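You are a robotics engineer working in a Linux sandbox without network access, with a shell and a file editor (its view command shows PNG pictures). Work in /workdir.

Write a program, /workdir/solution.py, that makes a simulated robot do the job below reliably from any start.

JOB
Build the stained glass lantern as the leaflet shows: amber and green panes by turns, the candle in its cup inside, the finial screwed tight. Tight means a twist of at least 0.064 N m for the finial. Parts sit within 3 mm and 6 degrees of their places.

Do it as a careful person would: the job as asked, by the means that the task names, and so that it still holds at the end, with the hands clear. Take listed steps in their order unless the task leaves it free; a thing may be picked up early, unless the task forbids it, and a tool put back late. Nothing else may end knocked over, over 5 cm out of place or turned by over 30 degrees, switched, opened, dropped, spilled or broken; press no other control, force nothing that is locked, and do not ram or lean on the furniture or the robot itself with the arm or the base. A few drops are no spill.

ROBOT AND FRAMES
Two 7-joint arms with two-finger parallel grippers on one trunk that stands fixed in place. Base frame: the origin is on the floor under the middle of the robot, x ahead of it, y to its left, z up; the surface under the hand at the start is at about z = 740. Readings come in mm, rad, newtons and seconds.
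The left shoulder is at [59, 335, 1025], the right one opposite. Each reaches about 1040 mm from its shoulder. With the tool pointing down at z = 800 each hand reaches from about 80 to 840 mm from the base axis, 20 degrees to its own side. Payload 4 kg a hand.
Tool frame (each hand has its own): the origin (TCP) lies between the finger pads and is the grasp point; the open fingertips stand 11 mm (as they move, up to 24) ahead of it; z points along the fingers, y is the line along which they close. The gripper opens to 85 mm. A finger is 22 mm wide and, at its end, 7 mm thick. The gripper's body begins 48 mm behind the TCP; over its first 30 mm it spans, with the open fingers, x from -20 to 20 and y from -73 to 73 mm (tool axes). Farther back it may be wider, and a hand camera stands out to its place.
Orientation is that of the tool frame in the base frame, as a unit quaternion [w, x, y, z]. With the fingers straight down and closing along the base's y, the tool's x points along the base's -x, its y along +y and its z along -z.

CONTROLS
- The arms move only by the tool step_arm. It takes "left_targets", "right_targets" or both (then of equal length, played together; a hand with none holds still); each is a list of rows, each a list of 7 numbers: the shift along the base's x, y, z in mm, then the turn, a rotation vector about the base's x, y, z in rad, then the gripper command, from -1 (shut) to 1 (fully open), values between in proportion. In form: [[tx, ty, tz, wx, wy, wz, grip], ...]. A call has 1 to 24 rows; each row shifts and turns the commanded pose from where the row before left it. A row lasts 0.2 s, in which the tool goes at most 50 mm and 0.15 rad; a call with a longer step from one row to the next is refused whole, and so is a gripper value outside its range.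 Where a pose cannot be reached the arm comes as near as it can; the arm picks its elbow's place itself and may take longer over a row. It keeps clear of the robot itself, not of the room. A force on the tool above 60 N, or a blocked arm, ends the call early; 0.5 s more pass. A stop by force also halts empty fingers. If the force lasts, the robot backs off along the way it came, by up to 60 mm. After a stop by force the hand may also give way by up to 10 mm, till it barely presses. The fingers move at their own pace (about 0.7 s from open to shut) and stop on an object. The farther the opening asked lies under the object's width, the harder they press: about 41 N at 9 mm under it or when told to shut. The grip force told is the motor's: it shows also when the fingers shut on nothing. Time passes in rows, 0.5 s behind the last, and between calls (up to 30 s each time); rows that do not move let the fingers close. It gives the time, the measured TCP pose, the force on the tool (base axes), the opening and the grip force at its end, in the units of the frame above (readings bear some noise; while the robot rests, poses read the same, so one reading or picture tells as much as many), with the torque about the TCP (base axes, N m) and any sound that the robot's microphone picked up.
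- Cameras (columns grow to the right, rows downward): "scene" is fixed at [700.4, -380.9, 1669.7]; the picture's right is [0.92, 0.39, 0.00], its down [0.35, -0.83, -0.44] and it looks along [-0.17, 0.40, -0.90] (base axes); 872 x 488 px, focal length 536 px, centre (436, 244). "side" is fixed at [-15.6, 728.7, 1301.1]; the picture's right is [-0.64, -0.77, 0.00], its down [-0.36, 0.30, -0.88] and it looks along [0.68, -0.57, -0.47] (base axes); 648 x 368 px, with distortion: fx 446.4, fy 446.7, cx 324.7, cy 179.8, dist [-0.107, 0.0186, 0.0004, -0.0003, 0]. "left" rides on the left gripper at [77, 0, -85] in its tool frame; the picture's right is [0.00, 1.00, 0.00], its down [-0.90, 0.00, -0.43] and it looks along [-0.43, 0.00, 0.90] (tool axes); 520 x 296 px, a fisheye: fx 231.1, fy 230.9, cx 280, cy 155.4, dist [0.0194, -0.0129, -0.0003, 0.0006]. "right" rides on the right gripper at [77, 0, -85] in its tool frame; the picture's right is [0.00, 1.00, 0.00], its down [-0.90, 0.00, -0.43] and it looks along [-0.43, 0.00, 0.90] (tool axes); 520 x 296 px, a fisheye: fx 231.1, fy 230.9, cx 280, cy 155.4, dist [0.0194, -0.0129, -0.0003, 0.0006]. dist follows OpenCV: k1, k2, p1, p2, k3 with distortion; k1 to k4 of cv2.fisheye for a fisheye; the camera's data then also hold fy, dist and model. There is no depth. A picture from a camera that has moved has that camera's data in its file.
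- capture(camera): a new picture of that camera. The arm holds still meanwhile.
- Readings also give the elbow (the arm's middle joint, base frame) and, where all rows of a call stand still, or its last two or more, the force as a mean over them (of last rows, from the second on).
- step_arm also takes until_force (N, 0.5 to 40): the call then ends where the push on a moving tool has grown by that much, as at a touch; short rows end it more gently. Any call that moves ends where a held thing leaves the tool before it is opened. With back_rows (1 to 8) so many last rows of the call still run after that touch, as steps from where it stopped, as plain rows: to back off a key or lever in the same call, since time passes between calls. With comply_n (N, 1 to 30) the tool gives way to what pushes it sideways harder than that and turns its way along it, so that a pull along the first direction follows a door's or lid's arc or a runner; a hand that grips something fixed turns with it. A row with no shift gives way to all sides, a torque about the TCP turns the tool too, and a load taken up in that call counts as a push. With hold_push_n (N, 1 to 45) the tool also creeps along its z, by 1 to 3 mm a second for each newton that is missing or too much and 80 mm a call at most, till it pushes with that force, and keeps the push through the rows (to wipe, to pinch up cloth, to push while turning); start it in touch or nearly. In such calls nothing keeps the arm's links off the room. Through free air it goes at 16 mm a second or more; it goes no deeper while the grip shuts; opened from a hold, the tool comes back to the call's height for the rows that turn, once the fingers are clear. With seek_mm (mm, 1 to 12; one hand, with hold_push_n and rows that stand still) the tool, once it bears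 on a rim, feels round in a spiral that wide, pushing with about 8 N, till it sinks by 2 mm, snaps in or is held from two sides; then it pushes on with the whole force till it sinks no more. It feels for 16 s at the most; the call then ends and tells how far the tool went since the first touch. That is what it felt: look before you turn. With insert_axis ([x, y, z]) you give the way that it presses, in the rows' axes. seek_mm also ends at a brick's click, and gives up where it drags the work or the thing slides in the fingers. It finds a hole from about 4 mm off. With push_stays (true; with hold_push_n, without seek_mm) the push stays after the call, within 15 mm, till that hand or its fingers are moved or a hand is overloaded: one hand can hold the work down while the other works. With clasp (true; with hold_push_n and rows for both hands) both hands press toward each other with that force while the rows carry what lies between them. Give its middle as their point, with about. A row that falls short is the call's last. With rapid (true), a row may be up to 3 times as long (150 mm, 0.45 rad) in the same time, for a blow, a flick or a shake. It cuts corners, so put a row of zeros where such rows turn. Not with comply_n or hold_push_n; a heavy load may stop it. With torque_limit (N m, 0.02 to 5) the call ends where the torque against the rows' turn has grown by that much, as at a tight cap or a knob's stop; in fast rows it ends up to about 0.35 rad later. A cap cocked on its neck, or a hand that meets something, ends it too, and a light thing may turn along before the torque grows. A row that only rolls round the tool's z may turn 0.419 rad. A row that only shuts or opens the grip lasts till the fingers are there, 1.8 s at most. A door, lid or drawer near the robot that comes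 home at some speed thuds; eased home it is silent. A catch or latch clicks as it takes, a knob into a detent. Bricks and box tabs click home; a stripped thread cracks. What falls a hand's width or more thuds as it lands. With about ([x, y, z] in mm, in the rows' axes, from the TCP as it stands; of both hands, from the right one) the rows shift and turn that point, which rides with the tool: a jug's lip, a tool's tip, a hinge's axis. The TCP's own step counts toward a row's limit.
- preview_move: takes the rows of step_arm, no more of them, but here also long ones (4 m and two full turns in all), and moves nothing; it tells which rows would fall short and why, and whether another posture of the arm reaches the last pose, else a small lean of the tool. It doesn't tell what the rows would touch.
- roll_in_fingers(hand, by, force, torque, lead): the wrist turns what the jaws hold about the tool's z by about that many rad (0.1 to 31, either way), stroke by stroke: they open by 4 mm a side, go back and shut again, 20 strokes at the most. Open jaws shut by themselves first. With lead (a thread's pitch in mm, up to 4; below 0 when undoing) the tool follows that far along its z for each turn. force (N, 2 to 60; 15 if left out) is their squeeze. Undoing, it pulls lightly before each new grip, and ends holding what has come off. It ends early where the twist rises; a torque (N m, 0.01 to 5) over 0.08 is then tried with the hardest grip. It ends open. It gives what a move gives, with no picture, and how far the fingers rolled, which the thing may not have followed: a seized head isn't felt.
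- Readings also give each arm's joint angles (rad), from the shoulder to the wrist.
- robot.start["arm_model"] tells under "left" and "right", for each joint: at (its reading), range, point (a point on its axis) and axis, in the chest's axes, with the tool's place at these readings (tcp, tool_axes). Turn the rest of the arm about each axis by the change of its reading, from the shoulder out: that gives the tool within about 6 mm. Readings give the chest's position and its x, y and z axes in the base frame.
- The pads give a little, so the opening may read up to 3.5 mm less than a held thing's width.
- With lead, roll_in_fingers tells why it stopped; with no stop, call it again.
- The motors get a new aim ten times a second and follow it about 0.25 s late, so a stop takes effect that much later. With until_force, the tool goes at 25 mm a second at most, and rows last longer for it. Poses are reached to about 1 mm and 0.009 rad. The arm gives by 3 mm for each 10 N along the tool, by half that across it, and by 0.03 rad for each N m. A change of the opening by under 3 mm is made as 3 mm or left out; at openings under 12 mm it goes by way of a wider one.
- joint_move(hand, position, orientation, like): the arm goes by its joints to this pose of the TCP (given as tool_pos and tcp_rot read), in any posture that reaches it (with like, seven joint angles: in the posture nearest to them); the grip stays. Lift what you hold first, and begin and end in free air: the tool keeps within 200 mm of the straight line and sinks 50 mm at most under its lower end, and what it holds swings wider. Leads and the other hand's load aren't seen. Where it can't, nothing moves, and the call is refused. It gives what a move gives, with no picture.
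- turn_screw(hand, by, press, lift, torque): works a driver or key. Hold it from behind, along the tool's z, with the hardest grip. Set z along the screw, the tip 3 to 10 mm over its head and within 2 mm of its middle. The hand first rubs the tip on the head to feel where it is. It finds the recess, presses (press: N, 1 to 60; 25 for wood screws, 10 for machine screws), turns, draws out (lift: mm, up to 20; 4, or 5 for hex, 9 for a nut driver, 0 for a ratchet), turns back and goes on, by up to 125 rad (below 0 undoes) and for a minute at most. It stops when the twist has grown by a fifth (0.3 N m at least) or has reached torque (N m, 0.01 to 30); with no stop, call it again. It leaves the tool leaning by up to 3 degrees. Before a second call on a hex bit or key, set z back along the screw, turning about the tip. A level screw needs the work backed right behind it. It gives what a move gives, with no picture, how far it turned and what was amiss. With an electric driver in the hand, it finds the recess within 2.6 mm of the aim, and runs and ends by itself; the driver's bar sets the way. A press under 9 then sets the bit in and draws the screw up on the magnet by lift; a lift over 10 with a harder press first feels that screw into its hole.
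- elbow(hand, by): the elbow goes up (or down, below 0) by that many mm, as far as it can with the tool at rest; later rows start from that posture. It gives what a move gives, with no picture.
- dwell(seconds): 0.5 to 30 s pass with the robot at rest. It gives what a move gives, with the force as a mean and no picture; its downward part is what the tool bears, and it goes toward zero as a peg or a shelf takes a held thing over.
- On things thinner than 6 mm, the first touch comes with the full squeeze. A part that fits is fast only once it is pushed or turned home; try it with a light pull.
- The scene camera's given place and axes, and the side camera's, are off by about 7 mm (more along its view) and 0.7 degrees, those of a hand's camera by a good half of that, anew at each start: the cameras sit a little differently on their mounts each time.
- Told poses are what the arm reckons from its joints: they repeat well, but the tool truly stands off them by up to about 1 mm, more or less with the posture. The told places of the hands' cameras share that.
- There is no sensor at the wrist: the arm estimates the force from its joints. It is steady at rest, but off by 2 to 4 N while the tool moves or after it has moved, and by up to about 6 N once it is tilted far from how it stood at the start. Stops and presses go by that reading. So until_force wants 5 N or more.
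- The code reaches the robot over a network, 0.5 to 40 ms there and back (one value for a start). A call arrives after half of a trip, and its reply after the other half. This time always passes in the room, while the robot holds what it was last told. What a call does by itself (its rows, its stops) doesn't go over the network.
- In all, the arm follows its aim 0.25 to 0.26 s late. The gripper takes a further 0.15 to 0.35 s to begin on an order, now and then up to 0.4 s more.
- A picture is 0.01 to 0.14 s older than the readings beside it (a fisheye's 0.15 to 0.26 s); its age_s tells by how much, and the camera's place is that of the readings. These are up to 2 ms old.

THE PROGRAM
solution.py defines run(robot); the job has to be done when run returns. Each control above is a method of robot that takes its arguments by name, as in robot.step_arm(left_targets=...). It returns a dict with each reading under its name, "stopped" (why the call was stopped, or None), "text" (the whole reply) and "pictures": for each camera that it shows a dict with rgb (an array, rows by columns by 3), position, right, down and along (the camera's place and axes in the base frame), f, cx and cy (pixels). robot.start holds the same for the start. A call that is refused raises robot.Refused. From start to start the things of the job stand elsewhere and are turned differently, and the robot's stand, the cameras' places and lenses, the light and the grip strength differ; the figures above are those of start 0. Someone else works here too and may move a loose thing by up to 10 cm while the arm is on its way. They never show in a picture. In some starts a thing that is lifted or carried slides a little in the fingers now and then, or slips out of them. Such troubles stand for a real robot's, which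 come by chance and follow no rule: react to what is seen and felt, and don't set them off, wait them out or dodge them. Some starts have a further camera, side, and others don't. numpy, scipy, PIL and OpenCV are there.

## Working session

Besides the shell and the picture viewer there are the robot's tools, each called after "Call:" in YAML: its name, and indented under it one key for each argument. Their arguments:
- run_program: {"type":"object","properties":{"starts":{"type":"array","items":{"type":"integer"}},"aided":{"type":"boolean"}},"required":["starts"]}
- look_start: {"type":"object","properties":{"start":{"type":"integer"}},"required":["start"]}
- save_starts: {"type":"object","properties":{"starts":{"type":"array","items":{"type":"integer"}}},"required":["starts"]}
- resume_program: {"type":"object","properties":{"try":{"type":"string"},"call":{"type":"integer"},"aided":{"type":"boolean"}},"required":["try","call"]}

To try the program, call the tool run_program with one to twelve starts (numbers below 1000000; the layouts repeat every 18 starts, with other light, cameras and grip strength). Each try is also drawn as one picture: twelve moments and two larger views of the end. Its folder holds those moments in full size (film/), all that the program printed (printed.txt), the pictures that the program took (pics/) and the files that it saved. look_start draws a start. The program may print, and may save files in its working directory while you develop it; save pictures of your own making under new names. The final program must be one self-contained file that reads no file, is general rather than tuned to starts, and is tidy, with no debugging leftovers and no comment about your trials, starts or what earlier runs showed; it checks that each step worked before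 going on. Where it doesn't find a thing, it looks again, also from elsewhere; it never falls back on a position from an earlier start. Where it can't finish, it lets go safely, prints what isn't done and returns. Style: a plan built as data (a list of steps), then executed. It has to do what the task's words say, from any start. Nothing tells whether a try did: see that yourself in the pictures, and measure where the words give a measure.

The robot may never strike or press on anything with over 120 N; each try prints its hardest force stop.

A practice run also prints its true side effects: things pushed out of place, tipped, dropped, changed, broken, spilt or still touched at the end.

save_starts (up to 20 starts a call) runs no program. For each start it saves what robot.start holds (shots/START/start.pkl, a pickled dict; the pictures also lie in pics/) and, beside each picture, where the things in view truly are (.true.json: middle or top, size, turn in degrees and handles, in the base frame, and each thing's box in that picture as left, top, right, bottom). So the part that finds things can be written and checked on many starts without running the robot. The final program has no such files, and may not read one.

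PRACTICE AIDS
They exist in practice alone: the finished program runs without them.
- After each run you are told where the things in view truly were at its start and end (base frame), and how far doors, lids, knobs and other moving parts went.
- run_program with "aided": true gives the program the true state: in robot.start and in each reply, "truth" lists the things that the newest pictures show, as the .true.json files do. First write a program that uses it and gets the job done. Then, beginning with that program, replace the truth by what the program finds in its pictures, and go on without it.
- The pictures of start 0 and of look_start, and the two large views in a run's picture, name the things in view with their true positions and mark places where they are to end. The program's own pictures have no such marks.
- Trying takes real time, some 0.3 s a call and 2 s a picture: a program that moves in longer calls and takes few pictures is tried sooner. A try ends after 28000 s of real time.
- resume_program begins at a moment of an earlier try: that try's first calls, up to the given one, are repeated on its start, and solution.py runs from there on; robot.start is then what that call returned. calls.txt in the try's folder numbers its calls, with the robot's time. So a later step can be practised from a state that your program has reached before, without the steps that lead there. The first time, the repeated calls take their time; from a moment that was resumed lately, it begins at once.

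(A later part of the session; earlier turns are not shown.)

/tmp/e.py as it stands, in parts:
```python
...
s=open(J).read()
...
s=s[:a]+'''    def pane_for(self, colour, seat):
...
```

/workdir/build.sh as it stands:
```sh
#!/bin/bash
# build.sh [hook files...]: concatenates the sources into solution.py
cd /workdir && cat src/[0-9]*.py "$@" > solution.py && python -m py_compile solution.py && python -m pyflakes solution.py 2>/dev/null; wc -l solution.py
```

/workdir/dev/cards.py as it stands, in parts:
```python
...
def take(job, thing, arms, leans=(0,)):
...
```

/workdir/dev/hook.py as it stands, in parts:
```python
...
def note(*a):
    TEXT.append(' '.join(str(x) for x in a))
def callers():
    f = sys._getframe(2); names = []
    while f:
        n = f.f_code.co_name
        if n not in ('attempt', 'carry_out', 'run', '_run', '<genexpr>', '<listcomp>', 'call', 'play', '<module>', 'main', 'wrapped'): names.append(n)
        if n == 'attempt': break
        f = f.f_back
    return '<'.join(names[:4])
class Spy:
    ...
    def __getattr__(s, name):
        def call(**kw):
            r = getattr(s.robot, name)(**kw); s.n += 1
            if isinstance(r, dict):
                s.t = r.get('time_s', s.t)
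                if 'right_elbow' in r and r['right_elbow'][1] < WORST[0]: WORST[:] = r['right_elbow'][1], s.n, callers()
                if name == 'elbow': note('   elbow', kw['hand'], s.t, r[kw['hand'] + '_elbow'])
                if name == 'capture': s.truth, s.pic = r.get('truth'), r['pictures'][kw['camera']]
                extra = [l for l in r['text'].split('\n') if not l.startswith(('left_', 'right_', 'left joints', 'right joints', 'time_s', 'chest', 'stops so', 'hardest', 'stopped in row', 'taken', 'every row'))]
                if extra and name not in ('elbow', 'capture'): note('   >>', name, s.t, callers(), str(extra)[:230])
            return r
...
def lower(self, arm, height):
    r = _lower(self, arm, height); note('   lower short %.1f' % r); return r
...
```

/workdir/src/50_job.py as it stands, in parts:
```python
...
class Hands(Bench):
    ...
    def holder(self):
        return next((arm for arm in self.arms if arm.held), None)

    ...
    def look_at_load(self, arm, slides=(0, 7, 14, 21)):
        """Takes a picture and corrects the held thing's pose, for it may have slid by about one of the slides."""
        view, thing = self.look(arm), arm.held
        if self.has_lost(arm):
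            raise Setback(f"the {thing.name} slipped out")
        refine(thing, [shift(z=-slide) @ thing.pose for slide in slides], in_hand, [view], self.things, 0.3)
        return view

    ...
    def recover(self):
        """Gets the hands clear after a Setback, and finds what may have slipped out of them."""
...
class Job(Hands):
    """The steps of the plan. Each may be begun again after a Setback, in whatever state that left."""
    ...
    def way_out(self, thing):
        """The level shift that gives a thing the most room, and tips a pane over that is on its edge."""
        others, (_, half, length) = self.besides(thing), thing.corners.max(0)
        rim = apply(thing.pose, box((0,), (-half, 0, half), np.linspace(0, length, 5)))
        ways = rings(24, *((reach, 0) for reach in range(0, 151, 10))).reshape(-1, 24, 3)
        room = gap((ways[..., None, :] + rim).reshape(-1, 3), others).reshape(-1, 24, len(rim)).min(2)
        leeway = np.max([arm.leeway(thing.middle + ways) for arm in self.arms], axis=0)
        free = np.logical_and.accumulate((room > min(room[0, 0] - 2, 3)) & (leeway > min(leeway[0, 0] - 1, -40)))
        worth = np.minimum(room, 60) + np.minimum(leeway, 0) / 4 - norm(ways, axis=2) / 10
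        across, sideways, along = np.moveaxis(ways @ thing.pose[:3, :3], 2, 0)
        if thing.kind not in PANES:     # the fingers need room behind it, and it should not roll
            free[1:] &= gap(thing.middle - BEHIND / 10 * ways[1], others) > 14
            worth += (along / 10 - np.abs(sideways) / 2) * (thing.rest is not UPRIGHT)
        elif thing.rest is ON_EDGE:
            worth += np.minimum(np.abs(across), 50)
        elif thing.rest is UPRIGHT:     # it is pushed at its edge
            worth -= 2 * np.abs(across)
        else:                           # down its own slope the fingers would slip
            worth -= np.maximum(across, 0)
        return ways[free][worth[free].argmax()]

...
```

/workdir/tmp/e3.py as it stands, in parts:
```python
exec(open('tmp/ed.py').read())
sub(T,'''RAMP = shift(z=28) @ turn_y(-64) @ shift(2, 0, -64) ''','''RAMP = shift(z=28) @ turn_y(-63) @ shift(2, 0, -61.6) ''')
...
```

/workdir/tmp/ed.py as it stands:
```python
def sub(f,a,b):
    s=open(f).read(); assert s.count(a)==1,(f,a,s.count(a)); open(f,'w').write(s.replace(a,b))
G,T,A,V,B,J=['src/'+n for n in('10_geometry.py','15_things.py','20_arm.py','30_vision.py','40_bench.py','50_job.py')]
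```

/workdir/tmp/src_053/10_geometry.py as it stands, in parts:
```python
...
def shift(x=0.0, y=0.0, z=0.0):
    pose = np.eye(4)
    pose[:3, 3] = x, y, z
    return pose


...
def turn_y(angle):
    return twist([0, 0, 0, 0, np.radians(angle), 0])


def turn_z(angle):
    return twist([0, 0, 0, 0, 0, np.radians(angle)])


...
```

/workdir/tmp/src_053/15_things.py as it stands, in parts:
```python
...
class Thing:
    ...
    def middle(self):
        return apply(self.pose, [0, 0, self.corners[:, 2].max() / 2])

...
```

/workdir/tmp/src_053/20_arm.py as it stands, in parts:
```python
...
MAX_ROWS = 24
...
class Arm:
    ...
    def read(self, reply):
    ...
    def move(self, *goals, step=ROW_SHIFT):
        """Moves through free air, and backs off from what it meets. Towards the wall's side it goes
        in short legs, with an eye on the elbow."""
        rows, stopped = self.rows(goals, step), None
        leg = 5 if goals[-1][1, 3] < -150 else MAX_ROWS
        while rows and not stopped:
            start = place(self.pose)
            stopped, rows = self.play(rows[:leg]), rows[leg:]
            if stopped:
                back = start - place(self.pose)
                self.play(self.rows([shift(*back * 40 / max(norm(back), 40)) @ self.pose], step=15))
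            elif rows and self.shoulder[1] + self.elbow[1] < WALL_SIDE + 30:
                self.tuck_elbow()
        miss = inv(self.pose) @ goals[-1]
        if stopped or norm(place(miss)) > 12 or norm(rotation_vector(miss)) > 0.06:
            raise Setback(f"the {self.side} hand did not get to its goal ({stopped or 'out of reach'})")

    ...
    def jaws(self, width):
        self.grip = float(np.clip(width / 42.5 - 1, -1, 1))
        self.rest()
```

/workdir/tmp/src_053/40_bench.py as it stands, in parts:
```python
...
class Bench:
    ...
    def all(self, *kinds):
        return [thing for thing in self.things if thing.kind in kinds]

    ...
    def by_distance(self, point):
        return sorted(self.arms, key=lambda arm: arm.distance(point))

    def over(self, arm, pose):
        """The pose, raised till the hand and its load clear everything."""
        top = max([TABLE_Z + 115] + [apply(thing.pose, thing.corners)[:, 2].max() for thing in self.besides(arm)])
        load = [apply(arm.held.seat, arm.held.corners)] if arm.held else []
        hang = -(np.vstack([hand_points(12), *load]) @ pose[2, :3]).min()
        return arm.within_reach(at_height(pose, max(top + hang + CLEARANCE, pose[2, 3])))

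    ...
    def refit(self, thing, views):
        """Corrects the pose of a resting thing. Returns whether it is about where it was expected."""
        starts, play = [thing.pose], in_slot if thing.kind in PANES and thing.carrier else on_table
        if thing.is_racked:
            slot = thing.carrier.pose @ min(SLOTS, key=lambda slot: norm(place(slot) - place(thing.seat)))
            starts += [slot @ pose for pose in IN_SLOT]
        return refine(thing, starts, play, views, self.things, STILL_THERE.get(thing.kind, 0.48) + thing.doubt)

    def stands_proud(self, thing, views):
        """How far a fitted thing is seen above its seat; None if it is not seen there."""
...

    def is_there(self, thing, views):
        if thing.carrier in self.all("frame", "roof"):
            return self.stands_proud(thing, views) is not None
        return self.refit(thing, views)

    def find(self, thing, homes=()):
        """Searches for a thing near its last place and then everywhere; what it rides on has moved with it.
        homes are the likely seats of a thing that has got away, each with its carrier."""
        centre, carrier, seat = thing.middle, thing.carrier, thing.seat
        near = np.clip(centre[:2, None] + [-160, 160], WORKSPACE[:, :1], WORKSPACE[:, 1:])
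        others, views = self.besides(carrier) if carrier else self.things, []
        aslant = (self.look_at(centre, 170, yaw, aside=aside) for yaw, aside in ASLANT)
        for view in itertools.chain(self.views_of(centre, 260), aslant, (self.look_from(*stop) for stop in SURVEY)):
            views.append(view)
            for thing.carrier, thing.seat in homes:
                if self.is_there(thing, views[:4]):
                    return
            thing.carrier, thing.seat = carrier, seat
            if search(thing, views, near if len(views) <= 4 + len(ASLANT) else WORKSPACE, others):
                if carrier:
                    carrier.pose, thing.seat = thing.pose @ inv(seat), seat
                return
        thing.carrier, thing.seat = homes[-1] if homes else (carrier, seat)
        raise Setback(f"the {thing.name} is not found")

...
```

```bash
cd /workdir && python - <<'E'
exec(open('tmp/ed.py').read())
sub(B,'''    def is_there(self, thing, views):
        if thing.carrier in self.all("frame", "roof"):
            return self.stands_proud(thing, views) is not None
        return self.refit(thing, views)
''','''    def is_there(self, thing, views):
        """Whether a thing is seen in its seat. An empty slot looks a little like a pane, so the fewer
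        the pictures of a rack, the clearer they have to be."""
        if thing.carrier in self.all("frame", "roof"):
            return self.stands_proud(thing, views[:4]) is not None
        return self.refit(thing, views[:4]) > thing.is_racked * max(0.8 - 0.07 * len(views), 0)
''')
sub(B,"if self.is_there(thing, views[:4]):","if self.is_there(thing, views):")
sub(J,"worth -= np.maximum(across, 0)","worth -= (1 + self.setbacks) * np.maximum(across, 0)")
E
cat dev/cards.py; cat > dev/ramp.py <<'E'

# ---- dev: a pane topples off the rack's end and stays like a ramp
import random
def topple(job, colour):
    pane = min(job.all(colour), key=lambda p: p.middle[0]); rack = pane.carrier; slot = pane.seat
    arm = job.take(pane, job.by_distance(pane.middle)[:1])
    out = np.sign(slot[0, 3])
    own = rack.pose[:3, 0] @ pane.pose[:3, 0] > 0
    pose = rack.pose @ shift(out * random.uniform(25, 45), random.uniform(-8, 8), 28) @ turn_y(out * 15) @ turn_z(0 if own else 180)
    job.look_at_load(arm)
    tool = pose @ inv(pane.seat)
    arm.move(job.over(arm, tool)); arm.move(shift(z=20) @ tool); job.lower(arm, tool[2, 3])
    arm.jaws(75); arm.move(arm.pose @ shift(z=-40)); arm.jaws(44)
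    job.recover()
    print('SET', colour, pane.carrier, pane.middle.round(), np.degrees(np.arccos(pane.pose[2, 2])).round())
_pane_for = Job.pane_for
def pane_for(job, colour, seat):
    loose = [p for p in job.all(colour) if p.carrier is None]
    return loose[0] if loose and not job.holder() else _pane_for(job, colour, seat)
Job.pane_for = pane_for
PLAN = PLAN[:4] + [('t', topple, ('green',)), PLAN[7], ('t', topple, ('amber',)), PLAN[4], PLAN[-1]]
E
./build.sh dev/hook.py dev/ramp.py
```

```text
# ---- dev: a pane let go on top of its rack, near its neighbour; or let go half into an open face of the frame
import random
_take = Hands.take
DONE = set()
def take(job, thing, arms, leans=(0,)):
    if thing.kind in PANES and thing.kind not in DONE:
        DONE.add(thing.kind)
        rack = thing.carrier
        towards = (rack.middle - thing.middle) * [1, 1, 0]; towards /= norm(towards)
        arm = job.grasp(thing, arms, grips(thing, leans))
        arm.move(shift(z=45) @ arm.pose, step=20)
        side = np.cross([0, 0, 1], towards)
        pivot = shift(*apply(thing.pose, [0, 0, 0]))
        tilt = twist([0, 0, 0, *side * 0.16])
        arm.move(shift(*towards * random.uniform(10, 18) + side * random.uniform(-15, 15)) @ pivot @ tilt @ inv(pivot) @ arm.pose, step=10)
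        arm.feel([0, 0, -24])
        arm.jaws(72); arm.move(shift(z=50) @ arm.pose); arm.jaws(44)
        raise Setback('CARDS')
    return _take(job, thing, arms, leans)
Hands.take = take
PLAN = [p for p in PLAN if p[1] not in (Job.fit_roof, Job.screw_finial, Job.fit_round)]
1808 solution.py
```

Call:
run_program:
  starts: [3058,3061,3062]
  aided: true

```text
start 3058: the program ran to its end; ended at 643 s after 468 calls; force stops 0; side effects: none; picture: runs/055_start3058/film.png
truly, at the start (base frame, mm): lantern frame middle [619.0, 67.0, 797.0], turned 28.0 degrees; candle cup middle [351.0, 71.0, 752.0], turned -124.0 degrees; lantern candle middle [434.0, -29.0, 761.0], turned -161.0 degrees; amber pane middle [458.0, 237.0, 798.0], turned -54.0 degrees; amber pane middle [497.0, 265.0, 798.0], turned -54.0 degrees; amber pane middle [537.0, 293.0, 798.0], turned -54.0 degrees; green pane middle [612.0, -115.0, 798.0], turned -85.0 degrees; green pane middle [660.0, -112.0, 798.0], turned -85.0 degrees; green pane middle [708.0, -108.0, 798.0], turned -85.0 degrees; lantern roof middle [441.0, 500.0, 778.0], turned 30.0 degrees; finial middle [525.0, -265.0, 752.0], turned -163.0 degrees; pane rack middle [496.0, 264.0, 754.0], turned -54.0 degrees; pane rack middle [658.0, -112.0, 754.0], turned -85.0 degrees; lantern leaflet middle [885.0, 184.0, 873.0], turned -89.0 degrees
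truly, at the end (base frame, mm): lantern frame middle [553.0, 13.0, 797.0], turned -2.0 degrees; candle cup middle [554.0, 13.0, 786.0], turned -20.0 degrees; lantern candle middle [554.0, 13.0, 799.0], turned -57.0 degrees; amber pane middle [603.0, 39.0, 804.0], turned 118.0 degrees; amber pane middle [509.0, 251.0, 794.0], turned -63.0 degrees; amber pane middle [535.0, 291.0, 798.0], turned -55.0 degrees; green pane middle [555.0, 69.0, 804.0], turned -2.0 degrees; green pane middle [660.0, -112.0, 798.0], turned -85.0 degrees; green pane middle [708.0, -108.0, 798.0], turned -85.0 degrees; lantern roof middle [441.0, 500.0, 778.0], turned 30.0 degrees; finial middle [525.0, -265.0, 752.0], turned -163.0 degrees; pane rack middle [496.0, 264.0, 754.0], turned -55.0 degrees; pane rack middle [658.0, -112.0, 754.0], turned -85.0 degrees
[10] fit_round cup 34.0 | something slipped out of the left hand
[37] topple green | something slipped out of the right hand
SET green None [ 573. -127.  760.] 65.0
[48] fit_pane green 1 | the right hand did not get to its goal (stopped in row 3 (right hand): the arm was blocked (upper arm on something outside); the commanded pose is now the measured one)
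[48] recover | the right hand did not get to its goal (stopped in row 3 (right hand): the arm was blocked; the commanded pose is now the measured one)
[48] fit_pane green 1 | the right hand did not get to its goal (stopped in row 2 (right hand): the arm was blocked; the commanded pose is now the measured one)
[48] recover | the right hand did not get to its goal (stopped in row 5 (right hand): the arm was blocked; the commanded pose is now the measured one)
[48] fit_pane green 1 | the right hand did not get to its goal (stopped in row 2 (right hand): the arm was blocked; the commanded pose is now the measured one)
[48] put_down | the left hand does not reach the green pane's seat
[52] topple amber | something slipped out of the left hand
SET amber None [514. 244. 797.] 75.0
[70] fit_pane amber 0 | there is no free place to pass the amber pane on
The lantern is built.

start 3061: the program ran to its end; ended at 436 s after 363 calls; force stops 0; side effects: none; picture: runs/055_start3061/film.png
truly, at the start (base frame, mm): lantern frame middle [596.0, 2.0, 797.0], turned -167.0 degrees; candle cup middle [533.0, 147.0, 752.0], turned -143.0 degrees; lantern candle middle [443.0, 6.0, 761.0], turned 25.0 degrees; amber pane middle [502.0, 310.0, 798.0], turned -93.0 degrees; amber pane middle [550.0, 308.0, 798.0], turned -93.0 degrees; amber pane middle [598.0, 305.0, 798.0], turned -93.0 degrees; green pane middle [540.0, -159.0, 798.0], turned -95.0 degrees; green pane middle [588.0, -163.0, 798.0], turned -95.0 degrees; green pane middle [636.0, -167.0, 798.0], turned -95.0 degrees; lantern roof middle [693.0, 503.0, 778.0], turned 164.0 degrees; finial middle [450.0, -264.0, 752.0], turned 112.0 degrees; pane rack middle [548.0, 308.0, 754.0],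 turned -93.0 degrees; lantern leaflet middle [828.0, 173.0, 873.0], turned -85.0 degrees; pane rack middle [586.0, -163.0, 754.0], turned -95.0 degrees
truly, at the end (base frame, mm): lantern frame middle [562.0, -8.0, 797.0], turned -176.0 degrees; candle cup middle [561.0, -9.0, 786.0], turned -48.0 degrees; lantern candle middle [562.0, -9.0, 799.0], turned 133.0 degrees; amber pane middle [608.0, 23.0, 804.0], turned 124.0 degrees; amber pane middle [550.0, 308.0, 798.0], turned -93.0 degrees; amber pane middle [598.0, 305.0, 798.0], turned -93.0 degrees; green pane middle [558.0, 47.0, 804.0], turned 4.0 degrees; green pane middle [588.0, -163.0, 798.0], turned -95.0 degrees; green pane middle [636.0, -167.0, 798.0], turned -95.0 degrees; lantern roof middle [693.0, 503.0, 778.0], turned 164.0 degrees; finial middle [450.0, -264.0, 752.0], turned 112.0 degrees; pane rack middle [548.0, 308.0, 754.0], turned -93.0 degrees; pane rack middle [586.0, -163.0, 754.0], turned -95.0 degrees
SET green None [ 496. -160.  760.] 66.0
[32] fit_pane green 1 | something slipped out of the right hand
SET amber None [457. 300. 760.] 67.0
The lantern is built.

start 3062: the program ran to its end; ended at 452 s after 378 calls; force stops 0; side effects: none; picture: runs/055_start3062/film.png
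truly, at the start (base frame, mm): lantern frame middle [574.0, -26.0, 797.0], turned 105.0 degrees; candle cup middle [411.0, 65.0, 752.0], turned -12.0 degrees; lantern candle middle [402.0, -46.0, 761.0], turned 102.0 degrees; amber pane middle [518.0, 167.0, 798.0], turned -86.0 degrees; amber pane middle [566.0, 171.0, 798.0], turned -86.0 degrees; amber pane middle [614.0, 174.0, 798.0], turned -86.0 degrees; green pane middle [605.0, -213.0, 798.0], turned -98.0 degrees; green pane middle [653.0, -219.0, 798.0], turned -98.0 degrees; green pane middle [701.0, -226.0, 798.0], turned -98.0 degrees; lantern roof middle [620.0, 385.0, 778.0], turned 158.0 degrees; finial middle [639.0, -335.0, 752.0], turned 97.0 degrees; pane rack middle [564.0, 171.0, 754.0], turned -86.0 degrees; pane rack middle [651.0, -219.0, 754.0], turned -98.0 degrees
truly, at the end (base frame, mm): lantern frame middle [564.0, -10.0, 797.0], turned 110.0 degrees; candle cup middle [565.0, -11.0, 786.0], turned 79.0 degrees; lantern candle middle [565.0, -11.0, 799.0], turned -4.0 degrees; amber pane middle [572.0, 45.0, 804.0], turned -10.0 degrees; amber pane middle [566.0, 171.0, 798.0], turned -86.0 degrees; amber pane middle [614.0, 174.0, 798.0], turned -86.0 degrees; green pane middle [521.0, 25.0, 804.0], turned 50.0 degrees; green pane middle [653.0, -219.0, 798.0], turned -98.0 degrees; green pane middle [700.0, -226.0, 798.0], turned -98.0 degrees; lantern roof middle [620.0, 385.0, 778.0], turned 158.0 degrees; finial middle [639.0, -335.0, 752.0], turned 97.0 degrees; pane rack middle [651.0, -219.0, 754.0], turned -98.0 degrees; pane rack middle [564.0, 171.0, 754.0], turned -86.0 degrees
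SET green None [ 561. -209.  760.] 67.0
SET amber None [476. 164. 760.] 65.0
[50] fit_pane amber 0 | the amber pane does not go into its seat
The lantern is built.
```

```bash
cd /workdir && sed -n '/^\[46\]/,/^\[50\]/p' runs/055_start3058/notes.txt | cut -c1-220; tail -1 runs/055_start3058/notes.txt; for d in runs/05[0-5]*; do echo $d $(tail -1 $d/notes.txt); done | awk '{print $1,$4,$5,$6}' | sort -k2 | head -40
```

```text
[46] t=279 call=244 right grasp<pass_on<pick<fit_pane w=72.0 [547.2, -129.9, 906.9]
   fit green on_table OK [0.92] moved [0.7, 2.5, 0.0] err [1.5, 0.5, -1.9] tilt 115/65.2
[47] t=282 call=247 right grasp<pass_on<pick<fit_pane w=72.0 [548.4, -126.8, 812.8]
   fit green on_table OK [0.79] moved [1.7, -0.1, 0.0] err [3.2, 0.1, -1.9] tilt 115/65.2
[48] t=288 call=253 right grasp<pass_on<pick<fit_pane w=56.4 [549.4, -127.9, 768.5]
   fit green on_table OK [0.56] moved [2.0, 0.3, -0.0] err [5.2, 0.4, -1.9] tilt 115/65.2
   >> step_arm 306.5 move<pass_on<pick<fit_pane ['the right upper arm leant on something, up to 47 N']
   >> step_arm 310.9 move<pass_on<pick<fit_pane ['the right upper arm leant on something, up to 48 N']
   >> step_arm 312.0 rest<jaws<pass_on<pick ['the right upper arm leant on something, up to 48 N']
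   >> step_arm 312.9 move<settle<pinch<pass_on ['the right upper arm leant on something, up to 47 N']
   >> step_arm 313.7 move<settle<pinch<pass_on ['the right upper arm leant on something, up to 47 N']
   >> step_arm 314.4 move<settle<pinch<pass_on ['the right upper arm leant on something, up to 48 N']
   >> step_arm 317.4 feel<pinch<pass_on<pick ['the right upper arm leant on something, up to 48 N']
   >> step_arm 318.5 rest<jaws<pinch<pass_on ['the right upper arm leant on something, up to 48 N']
   >> step_arm 319.8 rest<jaws<pass_on<pick ['the right upper arm leant on something, up to 49 N']
   >> step_arm 320.8 move<pass_on<pick<fit_pane ['the right upper arm leant on something, up to 68 N']
   >> step_arm 321.5 move<pass_on<pick<fit_pane ['the right upper arm leant on something, up to 15 N']
SETBACK the right hand did not get to its goal (stopped in row 3 (right hand): the arm was blocked (upper arm on something outside); the commanded pose is now the measured one)
== recover t 321.5
   >> step_arm 323.0 rest<recover ['the right upper arm leant on something, up to 11 N']
   >> step_arm 324.6 move<rise<recover ['the right upper arm leant on something, up to 15 N']
   >> step_arm 325.3 rest<recover ['the right upper arm leant on something, up to 10 N']
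   >> step_arm 326.3 move<rise<recover ['the right upper arm leant on something, up to 37 N']
   >> step_arm 327.4 move<rise<recover ['the right upper arm leant on something, up to 12 N']
SETBACK the right hand did not get to its goal (stopped in row 3 (right hand): the arm was blocked; the commanded pose is now the measured one)
== fit_pane green 1 t 327.4
   >> step_arm 328.3 move<rise<park<make_way ['the right upper arm leant on something, up to 20 N']
SETBACK the right hand did not get to its goal (stopped in row 2 (right hand): the arm was blocked; the commanded pose is now the measured one)
== recover t 329.2
   >> step_arm 332.0 move<rise<recover ['the right upper arm leant on something, up to 39 N']
   >> step_arm 333.1 move<rise<recover ['the right upper arm leant on something, up to 19 N']
SETBACK the right hand did not get to its goal (stopped in row 5 (right hand): the arm was blocked; the commanded pose is now the measured one)
== fit_pane green 1 t 333.1
   >> step_arm 334.0 move<rise<park<make_way ['the right upper arm leant on something, up to 40 N']
   >> step_arm 334.8 move<rise<park<make_way ['the right upper arm leant on something, up to 16 N']
SETBACK the right hand did not get to its goal (stopped in row 2 (right hand): the arm was blocked; the commanded pose is now the measured one)
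== recover t 334.8
   >> step_arm 335.5 rest<recover ['the right upper arm leant on something, up to 16 N']
   >> step_arm 336.2 rest<recover ['the right upper arm leant on something, up to 16 N']
   >> step_arm 337.7 move<rise<recover ['the right upper arm leant on something, up to 39 N']
== put_down t 337.7
   elbow right 341.4 [256.8, -354.0, 1395.9]
   elbow right 348.7 [141.9, -399.7, 1430.8]
   elbow right 350.9 [137.9, -390.8, 1433.8]
SETBACK the left hand does not reach the green pane's seat
== recover t 350.9
== fit_pane green 1 t 352.3
[49] t=355 call=297 left look_at_load<insert<fit_pane w=56.0 [554.6, 69.4, 980.6]
   fit green in_hand OK [0.65, 0.97, 0.97, 0.61] moved [-1.7, -6.9, -8.4] err [-0.6, -0.2, 0.1] tilt 176/3.8
   fit frame on_table OK [0.83] moved [0.1, -0.5, -0.0] err [-0.8, -0.0, 0.5] tilt 0/0.0
[50] t=366 call=305 left views_of<confirm<fit_pane w=64.8 [553.6, 67.1, 906.9]
WORST elbow [-544.1, 277, 'move<rise<recover']
runs/055_start3062 [-337.9, 22, 'move<park<make_way<travel']
runs/052_start3049 [-343.3, 181, 'rest<jaws<grasp<take']
runs/053_start3057 [-351.0, 24, 'move<travel<look_from<survey']
runs/050_start3046 [-371.1, 1, 'move<park<make_way<travel']
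runs/054_start3058 [-391.0, 1, 'tuck_elbow<park<make_way<travel']
runs/051_start3049 [-393.0, 320, 'feel<pinch<pass_on<pick']
runs/052_start3053 [-394.0, 1, 'tuck_elbow<park<make_way<travel']
runs/053_start3053 [-394.0, 1, 'tuck_elbow<park<make_way<travel']
runs/050_start3043 [-401.1, 451, 'move<park<clear_hands']
runs/054_start3060 [-410.1, 340, 'rest<jaws<pinch<pass_on']
runs/054_start3059 [-413.1, 1, 'move<park<make_way<travel']
runs/051_start3050 [-420.0, 1, 'move<park<make_way<travel']
runs/050_start3048 [-422.0, 1, 'move<park<make_way<travel']
runs/051_start3052 [-424.2, 1, 'move<park<make_way<travel']
runs/050_start3041 [-430.1, 415, 'move<park<make_way<stand_up']
runs/051_start3051 [-432.0, 1, 'tuck_elbow<park<make_way<travel']
runs/050_start3045 [-456.1, 1, 'tuck_elbow<park<make_way<travel']
runs/052_start3055 [-457.0, 1, 'tuck_elbow<park<make_way<travel']
runs/052_start3054 [-462.0, 1, 'move<park<make_way<travel']
runs/053_start3054 [-462.0, 1, 'move<park<make_way<travel']
runs/053_start3056 [-465.0, 314, 'move<rise<recover']
runs/050_start3042 [-474.7, 1, 'tuck_elbow<park<make_way<travel']
runs/050_start3047 [-478.8, 1, 'move<park<make_way<travel']
runs/050_start3044 [-499.0, 1, 'move<park<make_way<travel']
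runs/055_start3061 [-515.0, 238, 'move<rise<park<pass_on']
runs/055_start3058 [-544.1, 277, 'move<rise<recover']
```

```bash
cd /workdir && python - <<'E'
exec(open('tmp/ed.py').read())
sub(A,'''        """Moves through free air, and backs off from what it meets. Towards the wall's side it goes
        in short legs, with an eye on the elbow."""
        rows, stopped = self.rows(goals, step), None
        leg = 5 if goals[-1][1, 3] < -150 else MAX_ROWS
''','''        """Moves through free air, and backs off from what it meets. Towards the wall's side, or with
        the hand aslant, it goes in short legs, with an eye on the elbow."""
        rows, stopped = self.rows(goals, step), None
        leg = 3 if goals[-1][2, 2] > -0.9 and self.side == "right" else 5 if goals[-1][1, 3] < -150 else MAX_ROWS
''')
sub('dev/hook.py',"                if name == 'elbow':","                if name == 'step_arm' and 'right_targets' in kw and 'pass_on' in callers(): note('   eb', s.t, callers(), r['right_elbow'], r['right_tool_pos'])\n                if name == 'elbow':")
E
cat > dev/ramp2.py <<'E'

PLAN = [PLAN[0], PLAN[3], PLAN[4], PLAN[5], PLAN[-1]]
E
./build.sh dev/hook.py dev/ramp.py dev/ramp2.py
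```

```text
1811 solution.py
```

Call:
run_program:
  starts: [3058,3061,3063]
  aided: true

```text
start 3058: the program ran to its end; ended at 251 s after 186 calls; force stops 0; side effects: none; picture: runs/056_start3058/film.png
truly, at the start (base frame, mm): lantern frame middle [619.0, 67.0, 797.0], turned 28.0 degrees; candle cup middle [351.0, 71.0, 752.0], turned -124.0 degrees; lantern candle middle [434.0, -29.0, 761.0], turned -161.0 degrees; amber pane middle [458.0, 237.0, 798.0], turned -54.0 degrees; amber pane middle [497.0, 265.0, 798.0], turned -54.0 degrees; amber pane middle [537.0, 293.0, 798.0], turned -54.0 degrees; green pane middle [612.0, -115.0, 798.0], turned -85.0 degrees; green pane middle [660.0, -112.0, 798.0], turned -85.0 degrees; green pane middle [708.0, -108.0, 798.0], turned -85.0 degrees; lantern roof middle [441.0, 500.0, 778.0], turned 30.0 degrees; finial middle [525.0, -265.0, 752.0], turned -163.0 degrees; pane rack middle [496.0, 264.0, 754.0], turned -54.0 degrees; pane rack middle [658.0, -112.0, 754.0], turned -85.0 degrees; lantern leaflet middle [885.0, 184.0, 873.0], turned -89.0 degrees
truly, at the end (base frame, mm): lantern frame middle [553.0, 12.0, 797.0], turned 25.0 degrees; candle cup middle [351.0, 71.0, 752.0], turned -124.0 degrees; lantern candle middle [435.0, -29.0, 761.0], turned -161.0 degrees; amber pane middle [458.0, 237.0, 798.0], turned -54.0 degrees; amber pane middle [497.0, 265.0, 798.0], turned -54.0 degrees; amber pane middle [537.0, 293.0, 798.0], turned -54.0 degrees; green pane middle [529.0, 64.0, 804.0], turned 25.0 degrees; green pane middle [663.0, -114.0, 798.0], turned -83.0 degrees; green pane middle [711.0, -108.0, 798.0], turned -83.0 degrees; lantern roof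 middle [441.0, 500.0, 778.0], turned 30.0 degrees; finial middle [525.0, -265.0, 752.0], turned -163.0 degrees; pane rack middle [496.0, 264.0, 754.0], turned -54.0 degrees; pane rack middle [661.0, -114.0, 754.0], turned -83.0 degrees
SET green None [ 569. -111.  760.] 65.0
[17] fit_pane green 1 | no hand can get at the green pane
The lantern is built.

start 3061: the program ran to its end; ended at 295 s after 245 calls; force stops 0; side effects: none; picture: runs/056_start3061/film.png
truly, at the start (base frame, mm): lantern frame middle [596.0, 2.0, 797.0], turned -167.0 degrees; candle cup middle [533.0, 147.0, 752.0], turned -143.0 degrees; lantern candle middle [443.0, 6.0, 761.0], turned 25.0 degrees; amber pane middle [502.0, 310.0, 798.0], turned -93.0 degrees; amber pane middle [550.0, 308.0, 798.0], turned -93.0 degrees; amber pane middle [598.0, 305.0, 798.0], turned -93.0 degrees; green pane middle [540.0, -159.0, 798.0], turned -95.0 degrees; green pane middle [588.0, -163.0, 798.0], turned -95.0 degrees; green pane middle [636.0, -167.0, 798.0], turned -95.0 degrees; lantern roof middle [693.0, 503.0, 778.0], turned 164.0 degrees; finial middle [450.0, -264.0, 752.0], turned 112.0 degrees; pane rack middle [548.0, 308.0, 754.0], turned -93.0 degrees; lantern leaflet middle [828.0, 173.0, 873.0], turned -85.0 degrees; pane rack middle [586.0, -163.0, 754.0], turned -95.0 degrees
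truly, at the end (base frame, mm): lantern frame middle [562.0, -6.0, 797.0], turned -174.0 degrees; candle cup middle [533.0, 147.0, 752.0], turned -143.0 degrees; lantern candle middle [443.0, 6.0, 761.0], turned 25.0 degrees; amber pane middle [502.0, 310.0, 798.0], turned -93.0 degrees; amber pane middle [550.0, 308.0, 798.0], turned -93.0 degrees; amber pane middle [598.0, 305.0, 798.0], turned -93.0 degrees; green pane middle [555.0, 49.0, 804.0], turned -174.0 degrees; green pane middle [588.0, -163.0, 798.0], turned -95.0 degrees; green pane middle [636.0, -167.0, 798.0], turned -95.0 degrees; lantern roof middle [693.0, 503.0, 778.0], turned 164.0 degrees; finial middle [450.0, -264.0, 752.0], turned 112.0 degrees; pane rack middle [548.0, 308.0, 754.0], turned -93.0 degrees; pane rack middle [586.0, -163.0, 754.0], turned -95.0 degrees
SET green None [ 501. -162.  761.] 64.0
[23] fit_pane green 1 | the green pane was not seen where it was expected
[26] fit_pane green 1 | something slipped out of the right hand
The lantern is built.

start 3063: the program ran to its end; ended at 219 s after 175 calls; force stops 0; side effects: none; picture: runs/056_start3063/film.png
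truly, at the start (base frame, mm): lantern frame middle [669.0, 61.0, 797.0], turned 148.0 degrees; candle cup middle [424.0, 29.0, 752.0], turned -128.0 degrees; lantern candle middle [511.0, -150.0, 761.0], turned 168.0 degrees; amber pane middle [512.0, 246.0, 798.0], turned -63.0 degrees; amber pane middle [555.0, 269.0, 798.0], turned -63.0 degrees; amber pane middle [597.0, 291.0, 798.0], turned -63.0 degrees; green pane middle [644.0, -232.0, 798.0], turned -113.0 degrees; green pane middle [688.0, -251.0, 798.0], turned -113.0 degrees; green pane middle [732.0, -270.0, 798.0], turned -113.0 degrees; lantern roof middle [625.0, 485.0, 778.0], turned -19.0 degrees; finial middle [596.0, -449.0, 752.0], turned 150.0 degrees; pane rack middle [553.0, 268.0, 754.0], turned -63.0 degrees; pane rack middle [687.0, -251.0, 754.0], turned -113.0 degrees
truly, at the end (base frame, mm): lantern frame middle [566.0, -14.0, 797.0], turned 134.0 degrees; candle cup middle [424.0, 29.0, 752.0], turned -128.0 degrees; lantern candle middle [511.0, -150.0, 761.0], turned 168.0 degrees; amber pane middle [512.0, 246.0, 798.0], turned -63.0 degrees; amber pane middle [555.0, 269.0, 798.0], turned -63.0 degrees; amber pane middle [597.0, 291.0, 798.0], turned -63.0 degrees; green pane middle [552.0, 40.0, 804.0], turned 14.0 degrees; green pane middle [688.0, -251.0, 798.0], turned -113.0 degrees; green pane middle [732.0, -270.0, 798.0], turned -113.0 degrees; lantern roof middle [625.0, 485.0, 778.0], turned -19.0 degrees; finial middle [596.0, -449.0, 752.0], turned 150.0 degrees; pane rack middle [553.0, 268.0, 754.0], turned -63.0 degrees; pane rack middle [687.0, -251.0, 754.0], turned -113.0 degrees
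SET green None [ 608. -208.  761.] 67.0
The lantern is built.
```

```bash
cd /workdir && for d in runs/056*; do echo $d; grep "^   eb\|elbow\|leant" $d/notes.txt | cut -c1-120 | grep -v "pinch<grasp\|grasp<pass" | tail -32; done
```

```text
runs/056_start3058
   elbow left 1.9 [241.0, 280.0, 1400.9]
   elbow right 7.7 [224.0, -309.9, 1411.9]
   eb 192.7 move<pass_on<pick<fit_pane [231.8, -112.1, 1340.9] [498.8, -166.2, 793.7]
   eb 193.8 move<pass_on<pick<fit_pane [205.1, -136.0, 1369.0] [435.9, -174.5, 796.5]
   eb 195.0 move<pass_on<pick<fit_pane [210.9, -117.9, 1355.9] [438.4, -135.2, 796.4]
   eb 196.1 move<pass_on<pick<fit_pane [215.8, -97.0, 1338.9] [441.5, -96.7, 798.7]
   eb 197.4 move<pass_on<pick<fit_pane [245.0, -113.1, 1334.3] [442.6, -71.1, 796.4]
   eb 198.5 move<pass_on<pick<fit_pane [336.1, -202.0, 1315.9] [443.2, -74.1, 786.4]
   eb 199.4 move<pass_on<pick<fit_pane [392.9, -256.9, 1271.0] [443.5, -75.5, 780.1]
   eb 210.7 rest<jaws<pass_on<pick [393.0, -256.0, 1272.0] [443.7, -75.9, 780.0]
   eb 211.8 move<pass_on<pick<fit_pane [386.2, -269.0, 1283.9] [451.8, -96.8, 800.2]
   eb 212.5 move<pass_on<pick<fit_pane [384.2, -273.1, 1287.2] [454.3, -103.7, 806.6]
   eb 213.8 move<rise<park<pass_on [323.0, -275.0, 1348.8] [454.4, -103.4, 910.5]
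   eb 215.3 move<park<pass_on<pick [333.0, -258.2, 1337.1] [449.4, -165.2, 933.8]
   eb 216.8 move<park<pass_on<pick [290.0, -249.9, 1368.0] [443.0, -225.6, 958.3]
   eb 218.3 move<park<pass_on<pick [210.1, -289.9, 1416.0] [436.1, -286.9, 981.2]
   eb 219.9 move<park<pass_on<pick [142.0, -340.0, 1436.9] [430.5, -347.8, 1004.4]
   eb 220.6 move<park<pass_on<pick [138.0, -351.0, 1438.0] [429.0, -360.0, 1008.9]
WORST elbow [-391.0, 1, 'tuck_elbow<park<make_way<travel']
runs/056_start3061
   elbow right 105.1 [247.0, -314.1, 1400.9]
   eb 181.5 move<pass_on<pick<fit_pane [312.1, -296.1, 1360.0] [440.3, -157.3, 798.3]
   eb 182.7 move<pass_on<pick<fit_pane [303.0, -273.0, 1363.9] [436.7, -151.0, 797.6]
   eb 183.8 move<pass_on<pick<fit_pane [292.0, -251.0, 1367.0] [433.8, -143.6, 797.7]
   eb 184.9 move<pass_on<pick<fit_pane [281.9, -228.9, 1367.9] [431.2, -137.6, 797.4]
   eb 186.2 move<pass_on<pick<fit_pane [270.0, -209.1, 1369.0] [427.7, -131.0, 798.0]
   eb 187.3 move<pass_on<pick<fit_pane [260.0, -188.8, 1367.1] [424.4, -124.4, 797.1]
   eb 188.4 move<pass_on<pick<fit_pane [246.0, -164.1, 1364.1] [421.0, -117.7, 797.5]
   eb 189.5 move<pass_on<pick<fit_pane [235.0, -146.1, 1361.1] [417.6, -111.4, 797.6]
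   eb 190.6 move<pass_on<pick<fit_pane [222.0, -124.9, 1354.9] [414.3, -105.0, 797.2]
   eb 191.7 move<pass_on<pick<fit_pane [205.1, -99.2, 1345.1] [411.1, -97.7, 797.7]
   eb 192.8 move<pass_on<pick<fit_pane [193.2, -80.2, 1336.0] [407.3, -91.2, 797.2]
   eb 193.9 move<pass_on<pick<fit_pane [177.0, -57.1, 1322.9] [404.6, -84.9, 797.6]
   eb 195.1 move<pass_on<pick<fit_pane [140.9, -37.9, 1317.0] [375.8, -28.8, 798.4]
   eb 196.2 move<pass_on<pick<fit_pane [195.0, -113.0, 1359.0] [366.6, -13.7, 797.8]
   eb 197.9 move<pass_on<pick<fit_pane [297.9, -177.1, 1336.1] [365.8, -21.4, 794.8]
   eb 198.7 move<pass_on<pick<fit_pane [336.8, -193.1, 1310.9] [366.2, -23.5, 794.7]
   eb 243.1 move<pass_on<pick<fit_pane [139.1, -323.0, 1438.0] [407.7, -253.8, 975.3]
   eb 244.2 move<pass_on<pick<fit_pane [164.0, -319.1, 1432.0] [386.9, -148.5, 940.0]
   eb 245.4 move<pass_on<pick<fit_pane [231.1, -324.0, 1409.0] [365.1, -43.7, 904.8]
   eb 246.3 rest<jaws<pass_on<pick [229.0, -324.0, 1410.0] [365.7, -44.0, 905.8]
   eb 247.0 move<settle<pinch<pass_on [281.1, -349.0, 1382.0] [364.2, -44.3, 865.5]
   eb 247.7 move<settle<pinch<pass_on [279.2, -348.0, 1384.1] [365.8, -43.6, 867.3]
   eb 248.4 move<settle<pinch<pass_on [282.0, -351.0, 1382.0] [365.8, -44.7, 866.4]
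   eb 251.3 feel<pinch<pass_on<pick [332.0, -357.9, 1344.9] [364.1, -44.5, 821.3]
   eb 252.4 rest<jaws<pinch<pass_on [330.8, -358.0, 1345.1] [364.6, -45.0, 821.6]
   elbow left 258.3 [251.0, 358.9, 1398.8]
   elbow left 265.0 [137.0, 419.1, 1429.0]
   eb 266.1 move<lift<pass_on<pick [304.9, -356.0, 1365.9] [363.5, -45.1, 845.9]
   eb 266.8 move<lift<pass_on<pick [294.9, -354.1, 1372.9] [363.3, -44.8, 854.1]
   eb 269.9 move<lift<pass_on<pick [138.0, -218.1, 1422.9] [363.7, -44.7, 979.8]
WORST elbow [-391.0, 1, 'tuck_elbow<park<make_way<travel']
runs/056_start3063
   elbow right 5.3 [161.9, -375.9, 1430.9]
   elbow right 9.8 [279.0, -239.1, 1372.0]
   eb 159.2 move<pass_on<pick<fit_pane [282.0, -181.2, 1350.0] [555.1, -210.0, 796.9]
   eb 160.3 move<pass_on<pick<fit_pane [236.9, -157.1, 1365.1] [484.7, -214.6, 797.7]
   eb 161.4 move<pass_on<pick<fit_pane [187.2, -128.1, 1371.0] [414.2, -220.2, 797.8]
   eb 162.5 move<pass_on<pick<fit_pane [177.0, -123.0, 1372.0] [391.0, -208.9, 797.5]
   eb 163.6 move<pass_on<pick<fit_pane [191.0, -114.1, 1361.0] [392.1, -187.5, 798.0]
   eb 164.8 move<pass_on<pick<fit_pane [206.1, -101.9, 1347.1] [393.0, -168.5, 797.9]
   eb 165.9 move<pass_on<pick<fit_pane [221.1, -96.1, 1335.1] [393.9, -148.2, 797.9]
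   eb 167.2 move<pass_on<pick<fit_pane [230.1, -92.1, 1328.0] [394.9, -128.3, 797.8]
   eb 168.3 move<pass_on<pick<fit_pane [226.8, -82.0, 1320.9] [396.2, -108.5, 797.5]
   eb 169.4 move<pass_on<pick<fit_pane [217.1, -75.9, 1320.9] [396.5, -87.9, 797.8]
   eb 170.5 move<pass_on<pick<fit_pane [195.9, -57.0, 1313.9] [397.2, -67.6, 797.6]
   eb 171.6 move<pass_on<pick<fit_pane [169.8, -34.0, 1303.2] [398.1, -47.9, 797.8]
   eb 172.7 move<pass_on<pick<fit_pane [144.0, -10.0, 1285.1] [399.4, -27.5, 797.6]
   eb 173.8 move<pass_on<pick<fit_pane [122.9, 15.9, 1257.1] [399.9, -7.3, 797.5]
   eb 175.0 move<pass_on<pick<fit_pane [213.0, -77.1, 1323.9] [400.0, -14.3, 796.3]
   eb 176.1 move<pass_on<pick<fit_pane [329.9, -143.0, 1288.1] [399.6, -20.5, 795.4]
   eb 186.8 rest<jaws<pass_on<pick [329.9, -143.0, 1288.1] [399.7, -21.0, 794.9]
   eb 187.9 move<pass_on<pick<fit_pane [325.0, -163.1, 1306.2] [400.2, -43.2, 814.6]
   eb 188.6 move<pass_on<pick<fit_pane [323.1, -169.1, 1312.0] [399.8, -50.7, 821.4]
   eb 189.9 move<rise<park<pass_on [244.9, -199.2, 1380.1] [399.9, -51.0, 911.8]
   eb 191.4 move<park<pass_on<pick [277.0, -197.0, 1360.0] [406.7, -115.3, 932.0]
   eb 192.9 move<park<pass_on<pick [272.1, -195.9, 1362.9] [413.6, -179.1, 953.0]
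   eb 194.4 move<park<pass_on<pick [221.9, -220.9, 1397.9] [419.1, -244.4, 972.1]
   eb 195.9 move<park<pass_on<pick [163.1, -282.9, 1430.3] [426.1, -308.3, 993.3]
   eb 197.4 move<park<pass_on<pick [142.2, -320.0, 1437.1] [431.0, -360.5, 1009.8]
WORST elbow [-498.0, 1, 'move<park<make_way<travel']
```

```bash
cd /workdir && python - <<'E'
exec(open('tmp/ed.py').read())
sub(A,'''        leg = 3 if goals[-1][2, 2] > -0.9 and self.side == "right" else 5 if goals[-1][1, 3] < -150 else MAX_ROWS
''','''        aslant = self.side == "right" and goals[-1][2, 2] > -0.9
        leg = 3 if aslant else 5 if goals[-1][1, 3] < -150 else MAX_ROWS
''')
sub(A,"            elif rows and self.shoulder[1]","            if (rows or stopped or aslant) and self.shoulder[1]")
sub('dev/hook.py',"                if name == 'step_arm' and 'right_targets' in kw and 'pass_on' in callers(): note('   eb', s.t, callers(), r['right_elbow'], r['right_tool_pos'])\n","")
E
grep -l "leant on" runs/0[3-5]*/notes.txt | xargs -I{} sh -c 'echo {} $(grep -c "leant on" {}) $(grep "leant on" {} | head -1 | cut -c1-150)'; ./build.sh dev/hook.py dev/drop.py
```

```text
runs/055_start3058/notes.txt 24 >> step_arm 306.5 move<pass_on<pick<fit_pane ['the right upper arm leant on something, up to 47 N']
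1831 solution.py
```

Call:
run_program:
  starts: [3064,3065,3066,3067]
  aided: true

```text
start 3064: the program ran to its end; ended at 617 s after 492 calls; force stops 0; side effects: none; picture: runs/057_start3064/film.png
truly, at the start (base frame, mm): lantern frame middle [604.0, 61.0, 797.0], turned 105.0 degrees; candle cup middle [420.0, 265.0, 752.0], turned -128.0 degrees; lantern candle middle [416.0, 123.0, 761.0], turned -51.0 degrees; amber pane middle [608.0, 382.0, 798.0], turned -116.0 degrees; amber pane middle [651.0, 361.0, 798.0], turned -116.0 degrees; amber pane middle [694.0, 340.0, 798.0], turned -116.0 degrees; green pane middle [477.0, -117.0, 798.0], turned -77.0 degrees; green pane middle [524.0, -106.0, 798.0], turned -77.0 degrees; green pane middle [570.0, -95.0, 798.0], turned -77.0 degrees; lantern roof middle [629.0, 555.0, 778.0], turned -79.0 degrees; finial middle [341.0, -203.0, 752.0], turned 147.0 degrees; pane rack middle [522.0, -107.0, 754.0], turned -77.0 degrees; pane rack middle [650.0, 362.0, 754.0], turned -116.0 degrees; lantern leaflet middle [868.0, 98.0, 873.0], turned -95.0 degrees
truly, at the end (base frame, mm): lantern frame middle [534.0, 53.0, 797.0], turned 110.0 degrees; candle cup middle [534.0, 52.0, 786.0], turned 29.0 degrees; lantern candle middle [533.0, 52.0, 799.0], turned 107.0 degrees; amber pane middle [577.0, 17.0, 804.0], turned 50.0 degrees; amber pane middle [544.0, 108.0, 804.0], turned -10.0 degrees; amber pane middle [481.0, 34.0, 804.0], turned 110.0 degrees; green pane middle [492.0, 89.0, 804.0], turned -130.0 degrees; green pane middle [524.0, -2.0, 804.0], turned -10.0 degrees; green pane middle [587.0, 71.0, 804.0], turned 110.0 degrees; lantern roof middle [629.0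, 555.0, 778.0], turned -79.0 degrees; finial middle [341.0, -203.0, 752.0], turned 147.0 degrees; pane rack middle [521.0, -107.0, 754.0], turned -77.0 degrees; pane rack middle [649.0, 362.0, 754.0], turned -116.0 degrees
[12] fit_round cup 34.0 | the cup was not seen where it was expected
[29] fit_pane amber 0 | DROP edge
[39] fit_pane amber 2 | something slipped out of the left hand
[51] fit_pane green 1 | DROP rise
[51] recover | the left hand did not get to its goal (out of reach)
[52] fit_pane green 1 | the green pane slipped out
[60] fit_pane green 3 | DROP rise
[67] fit_pane green 5 | DROP edge
The lantern is built.

start 3065: the program ran to its end; ended at 1427 s after 1098 calls; force stops 0; side effects: none; picture: runs/057_start3065/film.png
truly, at the start (base frame, mm): lantern frame middle [411.0, 4.0, 797.0], turned -166.0 degrees; candle cup middle [464.0, 163.0, 752.0], turned 86.0 degrees; lantern candle middle [572.0, -86.0, 761.0], turned -128.0 degrees; amber pane middle [567.0, 163.0, 798.0], turned -129.0 degrees; amber pane middle [604.0, 133.0, 798.0], turned -129.0 degrees; amber pane middle [641.0, 103.0, 798.0], turned -129.0 degrees; green pane middle [579.0, -225.0, 798.0], turned -105.0 degrees; green pane middle [625.0, -237.0, 798.0], turned -105.0 degrees; green pane middle [672.0, -250.0, 798.0], turned -105.0 degrees; lantern roof middle [537.0, 416.0, 778.0], turned -158.0 degrees; finial middle [567.0, -397.0, 752.0], turned -1.0 degrees; pane rack middle [603.0, 134.0, 754.0], turned -129.0 degrees; lantern leaflet middle [825.0, -36.0, 873.0], turned -93.0 degrees; pane rack middle [624.0, -237.0, 754.0], turned -105.0 degrees
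truly, at the end (base frame, mm): lantern frame middle [411.0, -2.0, 797.0], turned -167.0 degrees; candle cup middle [410.0, -2.0, 786.0], turned 0.0 degrees; lantern candle middle [410.0, -2.0, 799.0], turned 174.0 degrees; amber pane middle [423.0, -56.0, 804.0], turned -167.0 degrees; amber pane middle [451.0, 37.0, 804.0], turned -47.0 degrees; amber pane middle [357.0, 15.0, 804.0], turned 73.0 degrees; green pane middle [419.0, -197.0, 742.0], turned -10.0 degrees; green pane middle [399.0, 53.0, 804.0], turned 13.0 degrees; green pane middle [369.0, -40.0, 804.0], turned -47.0 degrees; lantern roof middle [537.0, 416.0, 778.0], turned -158.0 degrees; finial middle [567.0, -397.0, 752.0], turned -1.0 degrees; pane rack middle [624.0, -236.0, 754.0], turned -105.0 degrees
[10] fit_round cup 34.0 | something slipped out of the left hand
[39] fit_pane amber 0 | DROP askew
[54] fit_pane amber 4 | something slipped out of the left hand
[65] fit_pane green 1 | DROP askew
[80] fit_pane green 5 | there is no free place to pass the green pane on
[87] fit_pane green 5 | there is no free place to pass the green pane on
[94] fit_pane green 5 | there is no free place to pass the green pane on
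[105] fit_pane green 5 | there is no free place to pass the green pane on
[112] fit_pane green 5 | there is no free place to pass the green pane on
[119] fit_pane green 5 | there is no free place to pass the green pane on
[126] fit_pane green 5 | there is no free place to pass the green pane on
[137] fit_pane green 5 | there is no free place to pass the green pane on
[144] fit_pane green 5 | there is no free place to pass the green pane on
[151] fit_pane green 5 | there is no free place to pass the green pane on
[158] fit_pane green 5 | there is no free place to pass the green pane on
[169] fit_pane green 5 | there is no free place to pass the green pane on
Not done: slide green pane 3 into the frame; take the hands away

start 3066: the program ran to its end; ended at 523 s after 432 calls; force stops 0; side effects: none; picture: runs/057_start3066/film.png
truly, at the start (base frame, mm): lantern frame middle [628.0, 48.0, 797.0], turned -71.0 degrees; candle cup middle [445.0, 167.0, 752.0], turned 46.0 degrees; lantern candle middle [431.0, 0.0, 761.0], turned -62.0 degrees; amber pane middle [579.0, 219.0, 798.0], turned -76.0 degrees; amber pane middle [626.0, 231.0, 798.0], turned -76.0 degrees; amber pane middle [672.0, 243.0, 798.0], turned -76.0 degrees; green pane middle [605.0, -201.0, 798.0], turned -96.0 degrees; green pane middle [653.0, -206.0, 798.0], turned -96.0 degrees; green pane middle [701.0, -211.0, 798.0], turned -96.0 degrees; lantern roof middle [625.0, 384.0, 778.0], turned -88.0 degrees; finial middle [383.0, -220.0, 752.0], turned 38.0 degrees; pane rack middle [624.0, 231.0, 754.0], turned -76.0 degrees; pane rack middle [651.0, -206.0, 754.0], turned -96.0 degrees; lantern leaflet middle [872.0, 38.0, 873.0], turned -86.0 degrees
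truly, at the end (base frame, mm): 
[24] fit_pane amber 0 | DROP edge
[36] fit_pane amber 4 | no hand can get at the amber pane
[47] fit_pane green 1 | DROP transit
The lantern is built.

start 3067: the program ran to its end; ended at 691 s after 533 calls; force stops 0; side effects: none; picture: runs/057_start3067/film.png
truly, at the start (base frame, mm): lantern frame middle [692.0, 116.0, 797.0], turned 109.0 degrees; candle cup middle [527.0, 135.0, 752.0], turned -14.0 degrees; lantern candle middle [463.0, 159.0, 761.0], turned -173.0 degrees; amber pane middle [556.0, 345.0, 798.0], turned -69.0 degrees; amber pane middle [601.0, 362.0, 798.0], turned -69.0 degrees; amber pane middle [646.0, 379.0, 798.0], turned -69.0 degrees; green pane middle [495.0, -115.0, 798.0], turned -92.0 degrees; green pane middle [543.0, -117.0, 798.0], turned -92.0 degrees; green pane middle [591.0, -119.0, 798.0], turned -92.0 degrees; lantern roof middle [594.0, 573.0, 778.0], turned 150.0 degrees; finial middle [663.0, -76.0, 752.0], turned -47.0 degrees; pane rack middle [541.0, -117.0, 754.0], turned -92.0 degrees; pane rack middle [599.0, 361.0, 754.0], turned -69.0 degrees
truly, at the end (base frame, mm): 
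[30] fit_pane amber 0 | DROP near
[50] fit_pane green 1 | DROP askew
[72] fit_pane green 5 | there is no free place to pass the green pane on
The lantern is built.
```

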